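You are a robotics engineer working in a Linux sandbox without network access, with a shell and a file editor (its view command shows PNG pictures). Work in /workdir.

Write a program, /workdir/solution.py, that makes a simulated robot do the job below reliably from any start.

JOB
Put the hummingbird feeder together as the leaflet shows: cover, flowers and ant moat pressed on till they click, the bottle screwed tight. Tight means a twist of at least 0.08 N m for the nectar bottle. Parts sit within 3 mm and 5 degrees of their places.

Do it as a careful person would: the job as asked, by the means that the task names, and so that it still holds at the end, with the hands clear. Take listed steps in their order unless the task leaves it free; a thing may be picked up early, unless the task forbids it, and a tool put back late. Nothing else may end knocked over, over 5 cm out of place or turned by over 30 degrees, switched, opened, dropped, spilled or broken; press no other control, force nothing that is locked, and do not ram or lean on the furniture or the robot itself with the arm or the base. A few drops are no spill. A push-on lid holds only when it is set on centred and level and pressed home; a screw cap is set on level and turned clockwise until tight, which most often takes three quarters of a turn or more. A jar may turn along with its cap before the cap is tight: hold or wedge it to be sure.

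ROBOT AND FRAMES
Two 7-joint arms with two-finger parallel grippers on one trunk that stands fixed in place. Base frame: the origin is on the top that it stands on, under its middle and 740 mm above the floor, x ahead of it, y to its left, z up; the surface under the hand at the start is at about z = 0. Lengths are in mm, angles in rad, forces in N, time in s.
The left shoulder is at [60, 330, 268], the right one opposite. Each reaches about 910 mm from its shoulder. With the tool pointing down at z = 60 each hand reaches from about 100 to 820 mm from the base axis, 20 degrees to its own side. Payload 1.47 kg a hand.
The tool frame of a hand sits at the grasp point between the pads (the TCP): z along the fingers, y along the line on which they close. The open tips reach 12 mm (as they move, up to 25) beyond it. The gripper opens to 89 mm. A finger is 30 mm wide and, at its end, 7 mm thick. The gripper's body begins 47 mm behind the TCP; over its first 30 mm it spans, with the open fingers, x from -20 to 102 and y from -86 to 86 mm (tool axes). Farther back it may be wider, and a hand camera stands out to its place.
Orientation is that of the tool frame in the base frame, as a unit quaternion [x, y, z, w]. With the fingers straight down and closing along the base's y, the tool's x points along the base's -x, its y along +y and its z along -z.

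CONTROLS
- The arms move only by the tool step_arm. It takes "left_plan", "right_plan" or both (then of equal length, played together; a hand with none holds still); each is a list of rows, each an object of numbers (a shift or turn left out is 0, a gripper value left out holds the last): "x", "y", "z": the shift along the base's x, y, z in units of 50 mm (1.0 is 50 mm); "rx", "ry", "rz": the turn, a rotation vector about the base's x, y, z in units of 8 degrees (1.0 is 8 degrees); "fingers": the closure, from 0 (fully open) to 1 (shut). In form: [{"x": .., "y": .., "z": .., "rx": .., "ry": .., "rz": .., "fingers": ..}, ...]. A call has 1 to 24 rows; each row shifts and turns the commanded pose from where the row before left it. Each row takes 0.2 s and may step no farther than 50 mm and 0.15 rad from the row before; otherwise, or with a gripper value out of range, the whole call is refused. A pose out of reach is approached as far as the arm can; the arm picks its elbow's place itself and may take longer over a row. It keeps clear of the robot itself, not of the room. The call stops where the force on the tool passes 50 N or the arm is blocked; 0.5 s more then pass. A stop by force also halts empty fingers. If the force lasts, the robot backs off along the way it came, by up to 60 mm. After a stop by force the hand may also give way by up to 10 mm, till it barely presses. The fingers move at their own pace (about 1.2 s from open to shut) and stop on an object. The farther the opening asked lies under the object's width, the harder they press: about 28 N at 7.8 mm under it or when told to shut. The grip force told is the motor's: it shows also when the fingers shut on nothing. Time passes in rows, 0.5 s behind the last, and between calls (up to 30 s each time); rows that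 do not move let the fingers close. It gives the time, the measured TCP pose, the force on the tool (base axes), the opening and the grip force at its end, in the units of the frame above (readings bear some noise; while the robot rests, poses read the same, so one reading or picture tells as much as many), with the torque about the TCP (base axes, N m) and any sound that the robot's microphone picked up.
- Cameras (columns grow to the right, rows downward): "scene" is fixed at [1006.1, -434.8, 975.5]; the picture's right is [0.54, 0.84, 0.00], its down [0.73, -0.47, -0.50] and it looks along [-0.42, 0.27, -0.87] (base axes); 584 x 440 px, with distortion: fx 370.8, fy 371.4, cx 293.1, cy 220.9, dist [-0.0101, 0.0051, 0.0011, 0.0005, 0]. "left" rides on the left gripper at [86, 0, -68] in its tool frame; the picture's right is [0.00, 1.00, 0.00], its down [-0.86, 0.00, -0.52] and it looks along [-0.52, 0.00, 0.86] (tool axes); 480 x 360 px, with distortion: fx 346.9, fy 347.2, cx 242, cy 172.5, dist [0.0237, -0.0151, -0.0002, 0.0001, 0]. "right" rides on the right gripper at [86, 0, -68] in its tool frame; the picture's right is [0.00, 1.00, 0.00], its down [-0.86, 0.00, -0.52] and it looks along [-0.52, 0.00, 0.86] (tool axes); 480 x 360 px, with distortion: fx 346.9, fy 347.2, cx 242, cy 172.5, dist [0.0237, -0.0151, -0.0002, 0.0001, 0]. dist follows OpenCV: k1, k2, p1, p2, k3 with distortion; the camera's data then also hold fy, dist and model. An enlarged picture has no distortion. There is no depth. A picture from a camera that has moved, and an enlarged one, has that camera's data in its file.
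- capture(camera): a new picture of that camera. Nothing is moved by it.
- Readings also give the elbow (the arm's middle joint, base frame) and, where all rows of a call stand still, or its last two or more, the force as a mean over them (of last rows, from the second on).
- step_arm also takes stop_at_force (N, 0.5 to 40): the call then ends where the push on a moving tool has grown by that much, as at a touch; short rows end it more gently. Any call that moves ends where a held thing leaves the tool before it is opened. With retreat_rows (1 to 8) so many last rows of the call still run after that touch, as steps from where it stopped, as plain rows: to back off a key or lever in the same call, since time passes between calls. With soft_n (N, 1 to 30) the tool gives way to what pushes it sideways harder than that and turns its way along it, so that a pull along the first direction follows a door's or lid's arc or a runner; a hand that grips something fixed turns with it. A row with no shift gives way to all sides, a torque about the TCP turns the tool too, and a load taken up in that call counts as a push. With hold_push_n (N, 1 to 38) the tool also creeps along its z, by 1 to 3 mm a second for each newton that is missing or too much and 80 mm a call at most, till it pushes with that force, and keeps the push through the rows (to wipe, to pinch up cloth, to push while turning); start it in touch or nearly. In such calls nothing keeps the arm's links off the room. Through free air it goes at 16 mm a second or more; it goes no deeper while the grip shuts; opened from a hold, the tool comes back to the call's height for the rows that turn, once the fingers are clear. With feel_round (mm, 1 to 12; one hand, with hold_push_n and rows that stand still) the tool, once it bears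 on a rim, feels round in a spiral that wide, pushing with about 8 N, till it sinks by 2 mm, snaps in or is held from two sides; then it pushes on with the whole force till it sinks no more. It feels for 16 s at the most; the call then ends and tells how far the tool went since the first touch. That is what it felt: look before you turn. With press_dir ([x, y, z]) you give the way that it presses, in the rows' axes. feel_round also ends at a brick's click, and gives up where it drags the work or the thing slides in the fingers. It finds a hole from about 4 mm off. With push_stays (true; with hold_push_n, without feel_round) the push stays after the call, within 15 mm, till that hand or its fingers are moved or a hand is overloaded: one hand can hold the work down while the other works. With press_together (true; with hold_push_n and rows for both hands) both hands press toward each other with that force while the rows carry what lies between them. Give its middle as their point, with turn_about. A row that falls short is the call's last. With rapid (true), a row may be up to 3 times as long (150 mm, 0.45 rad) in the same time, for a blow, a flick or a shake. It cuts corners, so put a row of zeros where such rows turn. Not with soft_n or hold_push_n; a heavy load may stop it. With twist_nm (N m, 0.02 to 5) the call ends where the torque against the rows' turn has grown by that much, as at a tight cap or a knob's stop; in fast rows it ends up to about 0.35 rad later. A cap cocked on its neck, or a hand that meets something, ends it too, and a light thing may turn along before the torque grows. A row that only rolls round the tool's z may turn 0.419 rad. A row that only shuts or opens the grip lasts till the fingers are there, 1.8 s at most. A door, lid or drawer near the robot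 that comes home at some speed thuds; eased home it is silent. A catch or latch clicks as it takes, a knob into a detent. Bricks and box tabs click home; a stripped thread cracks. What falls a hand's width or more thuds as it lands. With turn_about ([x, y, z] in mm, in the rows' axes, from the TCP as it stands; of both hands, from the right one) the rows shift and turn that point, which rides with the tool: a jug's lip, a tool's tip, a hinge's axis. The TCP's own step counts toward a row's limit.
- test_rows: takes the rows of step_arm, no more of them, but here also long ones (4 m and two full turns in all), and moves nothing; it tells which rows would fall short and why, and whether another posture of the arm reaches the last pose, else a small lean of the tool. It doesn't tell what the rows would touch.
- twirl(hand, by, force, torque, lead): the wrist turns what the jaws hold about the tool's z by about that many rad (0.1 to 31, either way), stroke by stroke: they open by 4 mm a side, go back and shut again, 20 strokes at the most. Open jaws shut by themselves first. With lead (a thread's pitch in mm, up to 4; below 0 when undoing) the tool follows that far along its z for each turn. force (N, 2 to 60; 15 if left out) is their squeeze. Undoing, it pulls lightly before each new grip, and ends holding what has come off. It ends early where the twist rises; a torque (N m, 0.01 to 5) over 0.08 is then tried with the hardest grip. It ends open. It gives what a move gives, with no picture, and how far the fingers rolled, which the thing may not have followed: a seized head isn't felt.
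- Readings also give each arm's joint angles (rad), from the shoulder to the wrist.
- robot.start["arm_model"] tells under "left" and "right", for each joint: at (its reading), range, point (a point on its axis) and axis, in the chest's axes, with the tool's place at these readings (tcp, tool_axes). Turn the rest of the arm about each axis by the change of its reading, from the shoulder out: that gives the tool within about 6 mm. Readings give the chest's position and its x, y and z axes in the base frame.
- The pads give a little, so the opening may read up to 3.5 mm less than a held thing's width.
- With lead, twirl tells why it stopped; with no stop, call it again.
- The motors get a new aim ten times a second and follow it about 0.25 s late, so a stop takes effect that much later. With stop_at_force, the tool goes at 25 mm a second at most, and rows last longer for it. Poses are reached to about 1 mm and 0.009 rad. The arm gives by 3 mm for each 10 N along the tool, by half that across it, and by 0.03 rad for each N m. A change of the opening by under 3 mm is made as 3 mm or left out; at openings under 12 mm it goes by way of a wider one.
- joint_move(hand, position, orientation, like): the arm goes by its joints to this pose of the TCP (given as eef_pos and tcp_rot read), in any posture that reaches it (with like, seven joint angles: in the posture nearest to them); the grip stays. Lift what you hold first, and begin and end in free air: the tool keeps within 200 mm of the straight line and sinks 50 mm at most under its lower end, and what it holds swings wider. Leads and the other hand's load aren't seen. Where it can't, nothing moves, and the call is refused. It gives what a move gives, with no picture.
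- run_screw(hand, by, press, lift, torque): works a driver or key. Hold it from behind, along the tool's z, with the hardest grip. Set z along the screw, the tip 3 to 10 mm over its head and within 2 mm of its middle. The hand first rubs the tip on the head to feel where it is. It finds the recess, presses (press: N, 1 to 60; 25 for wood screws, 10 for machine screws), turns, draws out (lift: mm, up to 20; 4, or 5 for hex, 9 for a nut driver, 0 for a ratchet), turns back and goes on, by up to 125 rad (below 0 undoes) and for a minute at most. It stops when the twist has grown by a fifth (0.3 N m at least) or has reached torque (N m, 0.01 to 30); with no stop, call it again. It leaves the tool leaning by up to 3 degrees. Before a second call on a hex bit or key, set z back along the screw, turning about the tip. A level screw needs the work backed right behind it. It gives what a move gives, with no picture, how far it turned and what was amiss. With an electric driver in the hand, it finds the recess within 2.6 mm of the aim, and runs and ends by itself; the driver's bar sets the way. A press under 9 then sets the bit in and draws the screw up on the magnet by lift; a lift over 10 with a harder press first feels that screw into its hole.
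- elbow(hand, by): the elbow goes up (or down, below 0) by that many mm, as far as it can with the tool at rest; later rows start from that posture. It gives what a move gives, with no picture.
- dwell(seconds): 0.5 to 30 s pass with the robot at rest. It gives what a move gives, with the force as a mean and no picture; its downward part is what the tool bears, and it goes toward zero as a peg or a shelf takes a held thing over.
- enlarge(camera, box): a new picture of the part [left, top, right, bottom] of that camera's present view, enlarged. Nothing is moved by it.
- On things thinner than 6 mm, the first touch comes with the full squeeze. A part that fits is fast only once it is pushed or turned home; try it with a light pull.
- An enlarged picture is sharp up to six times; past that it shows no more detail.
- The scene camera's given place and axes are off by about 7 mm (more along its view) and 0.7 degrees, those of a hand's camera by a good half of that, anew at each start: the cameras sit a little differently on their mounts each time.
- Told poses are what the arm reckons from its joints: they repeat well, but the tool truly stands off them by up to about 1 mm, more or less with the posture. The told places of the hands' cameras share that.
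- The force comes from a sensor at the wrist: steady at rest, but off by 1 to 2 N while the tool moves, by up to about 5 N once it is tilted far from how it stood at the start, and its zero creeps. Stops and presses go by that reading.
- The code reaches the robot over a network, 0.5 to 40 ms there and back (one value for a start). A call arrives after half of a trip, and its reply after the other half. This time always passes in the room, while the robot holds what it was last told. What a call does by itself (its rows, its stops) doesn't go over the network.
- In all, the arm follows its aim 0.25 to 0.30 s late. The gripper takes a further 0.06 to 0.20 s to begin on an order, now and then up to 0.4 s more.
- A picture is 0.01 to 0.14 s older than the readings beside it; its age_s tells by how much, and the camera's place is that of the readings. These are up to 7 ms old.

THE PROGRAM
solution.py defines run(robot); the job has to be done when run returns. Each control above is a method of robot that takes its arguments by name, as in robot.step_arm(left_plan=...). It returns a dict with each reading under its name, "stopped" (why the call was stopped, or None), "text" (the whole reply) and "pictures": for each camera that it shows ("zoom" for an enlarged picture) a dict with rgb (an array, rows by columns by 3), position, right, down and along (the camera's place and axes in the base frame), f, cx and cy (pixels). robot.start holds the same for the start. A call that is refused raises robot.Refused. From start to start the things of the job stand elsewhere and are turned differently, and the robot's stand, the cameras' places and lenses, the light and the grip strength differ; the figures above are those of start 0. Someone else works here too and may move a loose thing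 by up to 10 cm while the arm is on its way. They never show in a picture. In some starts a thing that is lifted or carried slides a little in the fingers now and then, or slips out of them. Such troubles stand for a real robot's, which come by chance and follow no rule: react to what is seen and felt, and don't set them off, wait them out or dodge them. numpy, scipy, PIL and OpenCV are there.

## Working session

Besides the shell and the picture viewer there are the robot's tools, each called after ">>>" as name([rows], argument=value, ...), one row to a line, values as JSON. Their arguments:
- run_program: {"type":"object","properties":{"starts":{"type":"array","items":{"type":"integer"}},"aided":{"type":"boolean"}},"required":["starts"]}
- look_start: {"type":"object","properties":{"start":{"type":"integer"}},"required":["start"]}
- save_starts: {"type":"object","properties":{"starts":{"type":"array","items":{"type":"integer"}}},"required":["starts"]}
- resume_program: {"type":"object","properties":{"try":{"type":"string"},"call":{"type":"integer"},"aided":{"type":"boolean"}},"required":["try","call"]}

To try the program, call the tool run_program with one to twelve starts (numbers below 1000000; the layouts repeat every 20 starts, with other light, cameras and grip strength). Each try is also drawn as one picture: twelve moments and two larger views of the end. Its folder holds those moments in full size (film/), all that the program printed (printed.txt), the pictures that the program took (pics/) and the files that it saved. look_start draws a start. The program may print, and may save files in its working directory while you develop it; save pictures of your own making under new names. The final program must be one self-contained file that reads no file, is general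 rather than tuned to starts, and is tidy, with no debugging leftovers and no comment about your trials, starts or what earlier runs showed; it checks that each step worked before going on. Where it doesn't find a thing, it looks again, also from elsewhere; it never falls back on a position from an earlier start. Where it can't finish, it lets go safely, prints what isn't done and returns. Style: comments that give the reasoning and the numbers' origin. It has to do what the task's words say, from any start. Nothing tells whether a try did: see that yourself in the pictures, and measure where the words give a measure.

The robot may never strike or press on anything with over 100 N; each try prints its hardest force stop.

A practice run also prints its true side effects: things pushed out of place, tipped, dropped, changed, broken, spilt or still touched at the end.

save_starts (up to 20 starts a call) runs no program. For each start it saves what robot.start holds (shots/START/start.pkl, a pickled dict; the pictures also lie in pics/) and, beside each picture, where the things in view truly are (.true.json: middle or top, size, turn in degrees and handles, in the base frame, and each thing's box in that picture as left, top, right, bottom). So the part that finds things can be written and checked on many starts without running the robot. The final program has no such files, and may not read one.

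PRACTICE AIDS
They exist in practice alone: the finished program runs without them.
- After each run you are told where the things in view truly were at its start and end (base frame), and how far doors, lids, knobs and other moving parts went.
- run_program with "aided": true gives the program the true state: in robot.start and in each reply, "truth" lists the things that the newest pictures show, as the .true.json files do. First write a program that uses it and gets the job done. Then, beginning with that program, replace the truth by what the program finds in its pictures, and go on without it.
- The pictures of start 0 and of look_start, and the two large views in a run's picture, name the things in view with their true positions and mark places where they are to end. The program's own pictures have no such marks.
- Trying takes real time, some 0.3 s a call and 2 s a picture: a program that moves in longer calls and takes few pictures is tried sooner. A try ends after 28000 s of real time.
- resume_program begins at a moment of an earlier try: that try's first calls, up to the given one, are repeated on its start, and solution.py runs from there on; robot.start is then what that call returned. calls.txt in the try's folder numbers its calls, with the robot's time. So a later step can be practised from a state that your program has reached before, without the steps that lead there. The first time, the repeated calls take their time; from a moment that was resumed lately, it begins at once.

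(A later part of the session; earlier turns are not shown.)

>>> run_program(starts=[0,1,2,3,4,5,6,7], aided=true)

```text
start 0: the program ran to its end; ended at 716 s after 525 calls; force stops 0; side effects: none; picture: runs/016_start0/film.png
truly, at the start (base frame, mm): feeder basin middle [432.0, -124.0, 20.0], turned -155.0 degrees; perch ring middle [656.0, -168.0, 10.0], turned -83.0 degrees; feeder cover middle [872.0, -249.0, 15.0], turned -59.0 degrees; plastic flower middle [-26.0, -193.0, 13.0], turned 152.0 degrees; plastic flower middle [145.0, -29.0, 13.0], turned -149.0 degrees; plastic flower middle [255.0, -51.0, 11.0], turned -11.0 degrees; nectar bottle middle [43.0, -188.0, 29.0], turned -134.0 degrees; ant moat middle [253.0, 2.0, 28.0], turned -83.0 degrees; feeder leaflet middle [459.0, 313.0, 133.0], turned -4.0 degrees; drying board middle [153.0, -109.0, 28.0], turned 0.0 degrees
truly, at the end (base frame, mm): feeder basin middle [468.0, -49.0, 20.0], turned -154.0 degrees; perch ring middle [467.0, -50.0, 28.0], turned -79.0 degrees; feeder cover middle [468.0, -49.0, 45.0], turned 147.0 degrees; plastic flower middle [459.0, -7.0, 58.0], turned -96.0 degrees; plastic flower middle [510.0, -40.0, 58.0], turned 103.0 degrees; plastic flower middle [477.0, -91.0, 58.0], turned 127.0 degrees; plastic flower middle [426.0, -58.0, 58.0], turned 162.0 degrees; nectar bottle middle [468.0, -49.0, 105.0], turned 94.0 degrees; ant moat middle [468.0, -49.0, 180.0], turned -103.0 degrees
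128 the flowers: the flower is no longer as it was
249 the flowers: the fingers met something on their way to the flower
323 the flowers: the fingers met something on their way to the flower
382 the flowers: the fingers met something on their way to the flower
489 the bottle: the bottle is no longer as it was
509 the bottle: the bottle is no longer as it was
575 the bottle: the fingers met something on their way to the bottle
716 The feeder is assembled.

start 1: the program ran to its end; ended at 873 s after 703 calls; force stops 0; side effects: none; picture: runs/016_start1/film.png
truly, at the start (base frame, mm): feeder basin middle [450.0, -144.0, 20.0], turned -85.0 degrees; perch ring middle [681.0, -142.0, 10.0], turned -8.0 degrees; feeder cover middle [869.0, -12.0, 15.0], turned -95.0 degrees; plastic flower middle [237.0, 52.0, 13.0], turned -54.0 degrees; plastic flower middle [361.0, 3.0, 13.0], turned -84.0 degrees; plastic flower middle [-7.0, -131.0, 25.0], turned -68.0 degrees; plastic flower middle [144.0, -121.0, 25.0], turned 65.0 degrees; nectar bottle middle [203.0, -191.0, 27.0], turned 17.0 degrees; ant moat middle [137.0, 71.0, 28.0], turned 46.0 degrees; feeder leaflet middle [513.0, 271.0, 133.0], turned -19.0 degrees; drying board middle [153.0, -110.0, 28.0], turned 0.0 degrees
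truly, at the end (base frame, mm): feeder basin middle [361.0, -147.0, 20.0], turned -73.0 degrees; perch ring middle [361.0, -146.0, 28.0], turned 54.0 degrees; feeder cover middle [361.0, -147.0, 45.0], turned 177.0 degrees; plastic flower middle [389.0, -179.0, 58.0], turned -111.0 degrees; plastic flower middle [393.0, -119.0, 58.0], turned -12.0 degrees; plastic flower middle [251.0, -16.0, 13.0], turned -15.0 degrees; plastic flower middle [332.0, -115.0, 58.0], turned 14.0 degrees; nectar bottle middle [203.0, -191.0, 27.0], turned 17.0 degrees; ant moat middle [137.0, 71.0, 28.0], turned 46.0 degrees
52 the ring: the ring is no longer as it was
115 the flowers: the flower is no longer as it was
124 the flowers: the flower is no longer as it was
208 the flowers: the flower is no longer as it was
229 the flowers: the flower is no longer as it was
243 the flowers: the flower is no longer as it was
262 the flowers: the flower is no longer as it was
325 the flowers: the flower is no longer as it was
367 the flowers: the flower is nowhere to be seen
413 the flowers: the flower is nowhere to be seen
457 the flowers: the flower is nowhere to be seen
502 the flowers: the flower is nowhere to be seen
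622 the flowers: the cover is nowhere to be seen
647 the flowers: the flower is no longer as it was
716 the flowers: the fingers met something on their way to the flower
874 Not done: the flowers, the bottle, the ant moat

start 2: the program ran to its end; ended at 264 s after 247 calls; force stops 0; side effects: none; picture: runs/016_start2/film.png
truly, at the start (base frame, mm): feeder basin middle [194.0, 195.0, 20.0], turned 179.0 degrees; perch ring middle [386.0, 60.0, 10.0], turned -92.0 degrees; feeder cover middle [304.0, -222.0, 15.0], turned 177.0 degrees; plastic flower middle [394.0, 522.0, 13.0], turned -31.0 degrees; plastic flower middle [166.0, 563.0, 25.0], turned -167.0 degrees; plastic flower middle [383.0, 381.0, 13.0], turned -4.0 degrees; nectar bottle middle [349.0, 444.0, 27.0], turned -8.0 degrees; ant moat middle [415.0, 321.0, 28.0], turned -177.0 degrees; feeder leaflet middle [614.0, 249.0, 133.0], turned -93.0 degrees; drying board middle [194.0, 539.0, 28.0], turned -85.0 degrees
truly, at the end (base frame, mm): feeder basin middle [234.0, 279.0, 20.0], turned 179.0 degrees; perch ring middle [386.0, 60.0, 10.0], turned -92.0 degrees; feeder cover middle [304.0, -222.0, 15.0], turned 177.0 degrees; plastic flower middle [394.0, 522.0, 13.0], turned -31.0 degrees; plastic flower middle [166.0, 563.0, 25.0], turned -167.0 degrees; plastic flower middle [383.0, 381.0, 13.0], turned -4.0 degrees; nectar bottle middle [349.0, 444.0, 27.0], turned -8.0 degrees; ant moat middle [415.0, 321.0, 28.0], turned -177.0 degrees
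51 the ring: the fingers missed the basin
66 the ring: the basin is no longer as it was
72 the ring: the basin is no longer as it was
77 the ring: the basin is no longer as it was
137 the ring: the basin is no longer as it was
176 the ring: the basin is nowhere to be seen
218 the ring: the basin is nowhere to be seen
260 the ring: the basin is nowhere to be seen
264 Not done: the ring, the cover, the flowers, the bottle, the ant moat

start 3: the program ran to its end; ended at 409 s after 312 calls; force stops 0; side effects: none; picture: runs/016_start3/film.png
truly, at the start (base frame, mm): feeder basin middle [377.0, -45.0, 20.0], turned -107.0 degrees; perch ring middle [614.0, 10.0, 10.0], turned 92.0 degrees; feeder cover middle [811.0, -223.0, 15.0], turned 89.0 degrees; plastic flower middle [-34.0, -161.0, 13.0], turned -63.0 degrees; plastic flower middle [193.0, -202.0, 13.0], turned 98.0 degrees; plastic flower middle [130.0, -188.0, 13.0], turned 43.0 degrees; plastic flower middle [87.0, -129.0, 24.0], turned 119.0 degrees; nectar bottle middle [142.0, 14.0, 27.0], turned 146.0 degrees; ant moat middle [242.0, 94.0, 28.0], turned -87.0 degrees; feeder leaflet middle [454.0, 196.0, 76.0], turned -48.0 degrees
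truly, at the end (base frame, mm): feeder basin middle [267.0, -297.0, 20.0], turned -84.0 degrees; perch ring middle [267.0, -297.0, 28.0], turned 158.0 degrees; feeder cover middle [267.0, -297.0, 45.0], turned -61.0 degrees; plastic flower middle [225.0, -286.0, 58.0], turned -86.0 degrees; plastic flower middle [308.0, -309.0, 58.0], turned -27.0 degrees; plastic flower middle [278.0, -256.0, 58.0], turned 50.0 degrees; plastic flower middle [255.0, -339.0, 58.0], turned -142.0 degrees; nectar bottle middle [267.0, -297.0, 105.0], turned 109.0 degrees; ant moat middle [267.0, -297.0, 180.0], turned -96.0 degrees
409 The feeder is assembled.

start 4: the program ran to its end; ended at 912 s after 805 calls; force stops 0; side effects: none; picture: runs/016_start4/film.png
truly, at the start (base frame, mm): feeder basin middle [285.0, 239.0, 20.0], turned -82.0 degrees; perch ring middle [211.0, 33.0, 10.0], turned 178.0 degrees; feeder cover middle [342.0, -215.0, 15.0], turned -113.0 degrees; plastic flower middle [169.0, 261.0, 13.0], turned 55.0 degrees; plastic flower middle [360.0, 533.0, 13.0], turned -51.0 degrees; plastic flower middle [260.0, 438.0, 12.0], turned -5.0 degrees; plastic flower middle [159.0, 633.0, 13.0], turned 24.0 degrees; nectar bottle middle [14.0, 796.0, 27.0], turned 153.0 degrees; ant moat middle [339.0, 464.0, 28.0], turned 10.0 degrees; feeder leaflet middle [615.0, 90.0, 133.0], turned -90.0 degrees; drying board middle [212.0, 538.0, 28.0], turned -93.0 degrees
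truly, at the end (base frame, mm): feeder basin middle [356.0, 40.0, 20.0], turned 155.0 degrees; perch ring middle [355.0, 39.0, 28.0], turned 37.0 degrees; feeder cover middle [356.0, 40.0, 45.0], turned -172.0 degrees; plastic flower middle [321.0, 65.0, 58.0], turned -23.0 degrees; plastic flower middle [381.0, 74.0, 58.0], turned 90.0 degrees; plastic flower middle [260.0, 438.0, 12.0], turned -5.0 degrees; plastic flower middle [390.0, 14.0, 58.0], turned -178.0 degrees; nectar bottle middle [14.0, 796.0, 27.0], turned 153.0 degrees; ant moat middle [339.0, 464.0, 28.0], turned 10.0 degrees
48 the ring: the basin is no longer as it was
204 the flowers: the flower is no longer as it was
285 the flowers: the cover is nowhere to be seen
347 the flowers: the flower is nowhere to be seen
400 the flowers: the flower is nowhere to be seen
410 the flowers: the flower is no longer as it was
424 the flowers: the flower is no longer as it was
471 the flowers: the flower is nowhere to be seen
480 the flowers: the flower is no longer as it was
488 the flowers: the flower is no longer as it was
495 the flowers: the flower is no longer as it was
506 the flowers: the flower is no longer as it was
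554 the flowers: the flower is nowhere to be seen
598 the flowers: the flower is nowhere to be seen
615 the flowers: the flower is no longer as it was
667 the flowers: the flower is nowhere to be seen
714 the flowers: the flower is nowhere to be seen
766 the flowers: the flower is nowhere to be seen
776 the flowers: the flower is no longer as it was
818 the flowers: the flower is nowhere to be seen
866 the flowers: the flower is nowhere to be seen
909 the flowers: the flower is nowhere to be seen
912 Not done: the flowers, the bottle, the ant moat

start 5: the program ran to its end; ended at 557 s after 501 calls; force stops 0; side effects: none; picture: runs/016_start5/film.png
truly, at the start (base frame, mm): feeder basin middle [206.0, 207.0, 20.0], turned -147.0 degrees; perch ring middle [304.0, -34.0, 10.0], turned 49.0 degrees; feeder cover middle [297.0, -250.0, 15.0], turned 0.0 degrees; plastic flower middle [143.0, 449.0, 25.0], turned -84.0 degrees; plastic flower middle [340.0, 297.0, 13.0], turned 176.0 degrees; plastic flower middle [316.0, 514.0, 13.0], turned 106.0 degrees; plastic flower middle [122.0, 586.0, 13.0], turned 38.0 degrees; nectar bottle middle [365.0, 421.0, 27.0], turned 91.0 degrees; ant moat middle [355.0, 202.0, 28.0], turned 147.0 degrees; feeder leaflet middle [632.0, 180.0, 133.0], turned -102.0 degrees; drying board middle [175.0, 502.0, 28.0], turned -93.0 degrees
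truly, at the end (base frame, mm): feeder basin middle [340.0, -119.0, 72.0], turned -105.0 degrees; perch ring middle [340.0, -112.0, 68.0], turned 106.0 degrees; feeder cover middle [347.0, -63.0, 59.0], turned 143.0 degrees; plastic flower middle [390.0, -62.0, 47.0], turned -36.0 degrees; plastic flower middle [360.0, -40.0, 95.0], turned -9.0 degrees; plastic flower middle [309.0, -39.0, 63.0], turned 48.0 degrees; plastic flower middle [338.0, -62.0, 15.0], turned 178.0 degrees; nectar bottle middle [361.0, 0.0, 39.0], turned 128.0 degrees; ant moat middle [355.0, 202.0, 28.0], turned 147.0 degrees
191 the flowers: the flower is not in the fingers as it should be
285 the bottle: the cover is nowhere to be seen
346 the bottle: the bottle is nowhere to be seen
395 the bottle: the bottle is nowhere to be seen
442 the bottle: the bottle is nowhere to be seen
453 the bottle: the right arm was stopped: stopped (right hand): the held thing left the tool; the commanded pose is now the measured one
465 the bottle: the bottle is no longer as it was
510 the bottle: the bottle is nowhere to be seen
553 the bottle: the bottle is nowhere to be seen
557 Not done: the bottle, the ant moat

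start 6: the program ran to its end; ended at 366 s after 309 calls; force stops 0; side effects: none; picture: runs/016_start6/film.png
truly, at the start (base frame, mm): feeder basin middle [379.0, 250.0, 20.0], turned -126.0 degrees; perch ring middle [361.0, 22.0, 10.0], turned -93.0 degrees; feeder cover middle [170.0, -179.0, 15.0], turned 111.0 degrees; plastic flower middle [177.0, 438.0, 13.0], turned 167.0 degrees; plastic flower middle [173.0, 613.0, 25.0], turned -85.0 degrees; plastic flower middle [298.0, 463.0, 13.0], turned -90.0 degrees; plastic flower middle [151.0, 118.0, 13.0], turned 46.0 degrees; nectar bottle middle [116.0, 578.0, 27.0], turned 74.0 degrees; ant moat middle [392.0, 459.0, 28.0], turned 48.0 degrees; feeder leaflet middle [632.0, 265.0, 133.0], turned -85.0 degrees; drying board middle [216.0, 542.0, 28.0], turned -83.0 degrees
truly, at the end (base frame, mm): feeder basin middle [357.0, 236.0, 20.0], turned -137.0 degrees; perch ring middle [357.0, 235.0, 28.0], turned -3.0 degrees; feeder cover middle [357.0, 236.0, 45.0], turned 176.0 degrees; plastic flower middle [328.0, 268.0, 58.0], turned 132.0 degrees; plastic flower middle [389.0, 264.0, 58.0], turned 147.0 degrees; plastic flower middle [385.0, 203.0, 58.0], turned -156.0 degrees; plastic flower middle [324.0, 208.0, 58.0], turned 129.0 degrees; nectar bottle middle [357.0, 236.0, 105.0], turned 88.0 degrees; ant moat middle [357.0, 236.0, 180.0], turned -11.0 degrees
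113 the cover: the left arm was stopped: stopped (left hand): the held thing left the tool; the commanded pose is now the measured one
366 The feeder is assembled.

start 7: the program ran to its end; ended at 833 s after 679 calls; force stops 0; side effects: none; picture: runs/016_start7/film.png
truly, at the start (base frame, mm): feeder basin middle [253.0, 237.0, 20.0], turned -7.0 degrees; perch ring middle [271.0, -3.0, 10.0], turned -113.0 degrees; feeder cover middle [390.0, -227.0, 15.0], turned -155.0 degrees; plastic flower middle [254.0, 572.0, 25.0], turned -39.0 degrees; plastic flower middle [120.0, 601.0, 13.0], turned 96.0 degrees; plastic flower middle [333.0, 579.0, 13.0], turned 88.0 degrees; plastic flower middle [384.0, 269.0, 13.0], turned 7.0 degrees; nectar bottle middle [116.0, 763.0, 27.0], turned -165.0 degrees; ant moat middle [357.0, 405.0, 28.0], turned 65.0 degrees; feeder leaflet middle [568.0, 170.0, 133.0], turned -106.0 degrees; drying board middle [231.0, 561.0, 28.0], turned -92.0 degrees
truly, at the end (base frame, mm): feeder basin middle [255.0, 246.0, 20.0], turned -7.0 degrees; perch ring middle [255.0, 245.0, 28.0], turned -135.0 degrees; feeder cover middle [255.0, 246.0, 45.0], turned -90.0 degrees; plastic flower middle [224.0, 215.0, 58.0], turned -120.0 degrees; plastic flower middle [224.0, 276.0, 58.0], turned 156.0 degrees; plastic flower middle [285.0, 276.0, 58.0], turned -28.0 degrees; plastic flower middle [285.0, 215.0, 58.0], turned 47.0 degrees; nectar bottle middle [116.0, 763.0, 27.0], turned -165.0 degrees; ant moat middle [357.0, 405.0, 28.0], turned 65.0 degrees
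99 the flowers: the flower is no longer as it was
175 the flowers: the flower is no longer as it was
183 the flowers: the flower is no longer as it was
195 the flowers: the flower is no longer as it was
203 the flowers: the flower is no longer as it was
225 the flowers: the flower is not in the fingers as it should be
276 the flowers: the flower is no longer as it was
289 the flowers: the flower is no longer as it was
308 the flowers: the fingers missed the flower
317 the flowers: the flower is no longer as it was
325 the flowers: the flower is no longer as it was
334 the flowers: the flower is no longer as it was
425 the flowers: the flower does not go in
442 the flowers: the flower is no longer as it was
462 the flowers: the flower is not in the fingers as it should be
477 the flowers: the flower is no longer as it was
490 the flowers: the flower is no longer as it was
497 the flowers: the flower is no longer as it was
509 the flowers: the flower is no longer as it was
601 the bottle: the bottle is no longer as it was
614 the bottle: the bottle is no longer as it was
626 the bottle: the bottle is no longer as it was
672 the bottle: the bottle is nowhere to be seen
715 the bottle: the bottle is nowhere to be seen
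739 the bottle: the bottle is no longer as it was
783 the bottle: the bottle is nowhere to be seen
829 the bottle: the bottle is nowhere to be seen
833 Not done: the bottle, the ant moat
```

```bash
cd /workdir; for i in 0 1 2 3 4 5 6 7; do tail -1 runs/016_start$i/log.txt; done; sed -n 1,200p runs/016_start2/log.txt | awk '$1<80' | grep -v "reach<survey\|line<survey" | cut -c1-200
```

```text
715.6 END cpu 70 MB 238
873.5 END cpu 89 MB 242
264.4 END cpu 21 MB 239
409.3 END cpu 38 MB 237
912.0 END cpu 77 MB 252
556.8 END cpu 40 MB 236
366.0 END cpu 21 MB 238
832.8 END cpu 69 MB 237
  1.2   #1 line<find_parts<persist l [407.  478.6 330. ] tilt 0 F [-0.1  0.   0.1] Tz 0.0 w 88.7 q7 -2.69   
  2.1   #2 line<find_parts<persist r [454.6  88.2 329.9] tilt 0 F [ 0.  -0.2 -0.2] Tz -0.01 w 88.7 q7 -2.31   
  5.0   #3 leg<reach<park r [ 248.9 -421.   557.9] tilt 0 F [ 0.3 -0.1 -0.2] Tz 0.0 w 88.7 q7 -2.51   
  7.2 calib left [-1.4 -4.  -1.7] 0.92
 20.5   #22 leg<reach<park l [189.7 494.8 557.8] tilt 0 F [0.2 0.1 0. ] Tz 0.0 w 88.7 q7 1.91   
 22.0 calib right [0.1 0.7 2.7] 0.46
 30.1 calib right [-0.1  0.7  3.2] 0.46
 33.2 calib right [-0.   0.5  3.4] 0.60
 34.6 SPOT basin [194.  194.   19.2] v26
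 34.6 SPOT ring [390.   62.    9.1] v26
 34.6 SPOT cover [ 310. -222.   15.] v26
 34.6 SPOT bottle [334. 446.  27.] v26
 34.6 SPOT moat [414. 322.  28.] v26
 34.6 SPOT board [202.  530.   27.5] v26
 34.6 SPOT flower [386.  378.   12.3] v26
 34.6 SPOT flower [166.  562.   24.4] v26
 34.6 SPOT flower [394.  514.   12.3] v26
 34.6 SPOT flower [170.   70.   12.3] v26
 34.6 leaflet [[525.0, 476.0, 0.0], [505.0, 36.0, 0.0], [663.0, 29.0, 277.0], [683.0, 469.0, 277.0]] tall 282
 34.6 BOARD [195.  538.2  27.5] -85 ['0.31', '0.42']
 41.7   #47 leg<reach<aim r [226.4 193.4 154.3] tilt 1 F [0.  0.1 0. ] Tz 0.01 w 88.7 q7 1.29   
 41.7 SEE identify basin v27 [196.9 199.   23.7] tilt 1.0 low 3.7 share 0.85 err [2.9 4.  3.7] tilt 0 
 41.7 PLAN basin ('right', 'grip 0', array([220., -60.,   0.]), 0.0, False) cpu 0.1
 43.7   #49 fingers<pick<move r [226.4 193.2 154.3] tilt 1 F [ 0.2  0.2 -0.2] Tz 0.0 w 22.0 q7 1.30   
 44.9   #50 leg<reach<pick r [194.8 140.9 107.3] tilt 1 F [ 0.4  0.3 -0.2] Tz 0.01 w 22.0 q7 1.33   
 44.9 SEE confirm basin v28 [197.2 199.   24.1] tilt 0.8 low 4.1 share 0.84 err [3.2 4.  4.1] tilt 0 
 45.7   #52 line<pick<move r [195.3 141.5  97. ] tilt 1 F [0.1 0.2 0.2] Tz 0.0 w 22.0 q7 1.34   
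 48.0   #53 feel<pick<move r [196.8 141.5  52.3] tilt 1 F [-0.1  0.1  0. ] Tz -0.01 w 22.0 q7 1.33   
 49.2   #54 fingers<pick<move r [196.  141.2  52.2] tilt 1 F [-0.1  0.1  0. ] Tz 0.0 w 0.0 q7 1.33   
 50.6   #55 fingers<pick<move r [196.  141.2  52.2] tilt 1 F [-0.3  0.1 -0.1] Tz 0.0 w 22.0 q7 1.33   
 50.6 PRINT the ring: the fingers missed the basin
 53.9   #56 feel<recover<persist r [195.5 140.7 122.9] tilt 1 F [-0.2  0.2  0. ] Tz 0.0 w 22.0 q7 1.32   
 56.4   #57 leg<reach<aim r [196.9 166.4 158.9] tilt 1 F [0.2 0.3 0.1] Tz -0.01 w 22.0 q7 2.79   
 56.4 SEE identify basin v29 [226.2 252.2  19.2] tilt 0.0 low -0.0 share 0.08 err [ -7.8 -26.8  -0.8] tilt 0 LOW
 57.9   #59 leg<reach<aim r [254.4 100.1 277.8] tilt 1 F [0.4 0.6 0.1] Tz -0.01 w 22.0 q7 2.21   
 57.9 SPOT basin [239.2 265.   19.2] v30
 57.9 leaflet [[525.0, 476.0, 0.0], [505.0, 36.0, 0.0], [663.0, 29.0, 277.0], [683.0, 469.0, 277.0]] tall 282
 62.4   #61 leg<reach<aim r [239.9 262.8 158.4] tilt 15 F [ 0.5  0.2 -0.2] Tz 0.03 w 22.0 q7 -1.03   
 62.4 SEE identify basin v31 [229.8 281.7  25.3] tilt 1.1 low 5.2 share 0.76 err [-4.2  2.7  5.3] tilt 0 
 62.4 PLAN basin ('right', 'grip 1', array([220., -60.,   0.]), 0.0, False) cpu 0.2
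 63.5   #63 fingers<pick<move r [239.9 262.6 158.4] tilt 16 F [ 0.5  0.1 -0.1] Tz 0.03 w 22.0 q7 -1.03   
 66.1   #64 leg<reach<pick r [277.7 241.6 108. ] tilt 20 F [-0.4 -0.1 -0.3] Tz 0.0 w 22.0 q7 0.54   
 66.1 SEE confirm basin v32 [225.6 281.7  19.2] tilt 0.0 low -0.0 share 0.16 err [-8.4  2.7 -0.8] tilt 0 LOW
 66.1 PRINT the ring: the basin is no longer as it was
 68.2   #66 leg<reach<aim r [328.  223.7 278. ] tilt 1 F [-0.2 -0.1  0.4] Tz 0.0 w 22.0 q7 1.66   
 68.2 SPOT basin [235.8 283.7  19.2] v33
 68.2 leaflet [[525.0, 476.0, 0.0], [505.0, 36.0, 0.0], [663.0, 29.0, 277.0], [683.0, 469.0, 277.0]] tall 282
 69.6   #68 leg<reach<aim r [268.1 283.3 154. ] tilt 1 F [-0.1  0.4  0. ] Tz 0.0 w 22.0 q7 1.27   
 69.6 SEE identify basin v34 [237.4 282.6  23.2] tilt 1.3 low 2.9 share 0.83 err [3.4 3.6 3.2] tilt 0 
 69.6 PLAN basin ('right', 'grip 1', array([220., -60.,   0.]), 0.0, False) cpu 0.2
 70.7   #70 fingers<pick<move r [268.2 283.2 154.6] tilt 1 F [ 0.2  0.5 -0.4] Tz 0.0 w 22.0 q7 1.27   
 71.9   #71 leg<reach<pick r [254.7 224.2 107.5] tilt 19 F [-0.1  0.1  0.1] Tz 0.01 w 22.0 q7 0.99   
 71.9 SEE confirm basin v35 [237.4 282.6  22.8] tilt 1.7 low 2.2 share 0.51 err [3.4 3.6 2.8] tilt 0 LOW
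 71.9 PRINT the ring: the basin is no longer as it was
 73.5   #73 leg<reach<aim r [336.5 224.9 277.7] tilt 1 F [ 0.   0.5 -0.1] Tz 0.0 w 22.0 q7 1.64   
 73.5 SPOT basin [235.4 284.6  19.2] v36
 73.5 leaflet [[525.0, 476.0, 0.0], [505.0, 36.0, 0.0], [663.0, 29.0, 277.0], [683.0, 469.0, 277.0]] tall 282
 74.8   #75 leg<reach<aim r [263.3 267.5 155.4] tilt 1 F [ 0.2 -0.1 -0.1] Tz 0.01 w 22.0 q7 1.79   
 74.8 SEE identify basin v37 [237.  280.4  23.4] tilt 1.2 low 3.2 share 0.82 err [3.  1.4 3.4] tilt 0 
 74.8 PLAN basin ('right', 'grip 1', array([220., -60.,   0.]), 0.0, False) cpu 0.2
 75.9   #77 fingers<pick<move r [263.2 267.4 155.1] tilt 1 F [ 0.1 -0.1 -0.2] Tz 0.0 w 22.0 q7 1.79   
 77.2   #78 leg<reach<pick r [224.1 219.9 107.3] tilt 19 F [-0.6  0.3 -0.4] Tz 0.0 w 22.0 q7 1.42   
 77.2 SEE confirm basin v38 [235.2 283.7  19.2] tilt 0.0 low 0.0 share 0.40 err [ 1.2  4.7 -0.8] tilt 0 LOW
 77.2 PRINT the ring: the basin is no longer as it was
 79.7   #80 leg<reach<aim r [335.6 223.9 276.8] tilt 1 F [ 0.2  0.4 -0.2] Tz -0.01 w 22.0 q7 1.65   
 79.7 SPOT basin [451.  318.4  19.2] v39
 79.7 leaflet [[525.0, 476.0, 0.0], [505.0, 36.0, 0.0], [663.0, 29.0, 277.0], [683.0, 469.0, 277.0]] tall 282
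```

```bash
cd /workdir; wc -l src/*.py exp/dev.py; cat build.sh; ls runs | tail -20; free -m
```

```text
    89 src/10_base.py
   288 src/20_arm.py
   122 src/30_view.py
   106 src/32_shapes.py
   103 src/33_kinds.py
   125 src/34_fit.py
   217 src/36_find.py
   226 src/40_rig.py
   287 src/50_table.py
   470 src/60_job.py
    87 exp/dev.py
  2120 total
#!/bin/bash
# build.sh [extra.py ...]: solution.py = src/*.py + extras
cd /workdir && cat src/*.py "$@" > solution.py && python3 -m py_compile solution.py
009_start144
009_start24
009_start4
009_start44
009_start64
009_start84
010_start4
011_start4
012_start4
013_start4
014_start4
015_start4
016_start0
016_start1
016_start2
016_start3
016_start4
016_start5
016_start6
016_start7
               total        used        free      shared  buff/cache   available
Mem:            3984         348        3621          13         243        3636
Swap:              0           0           0
```

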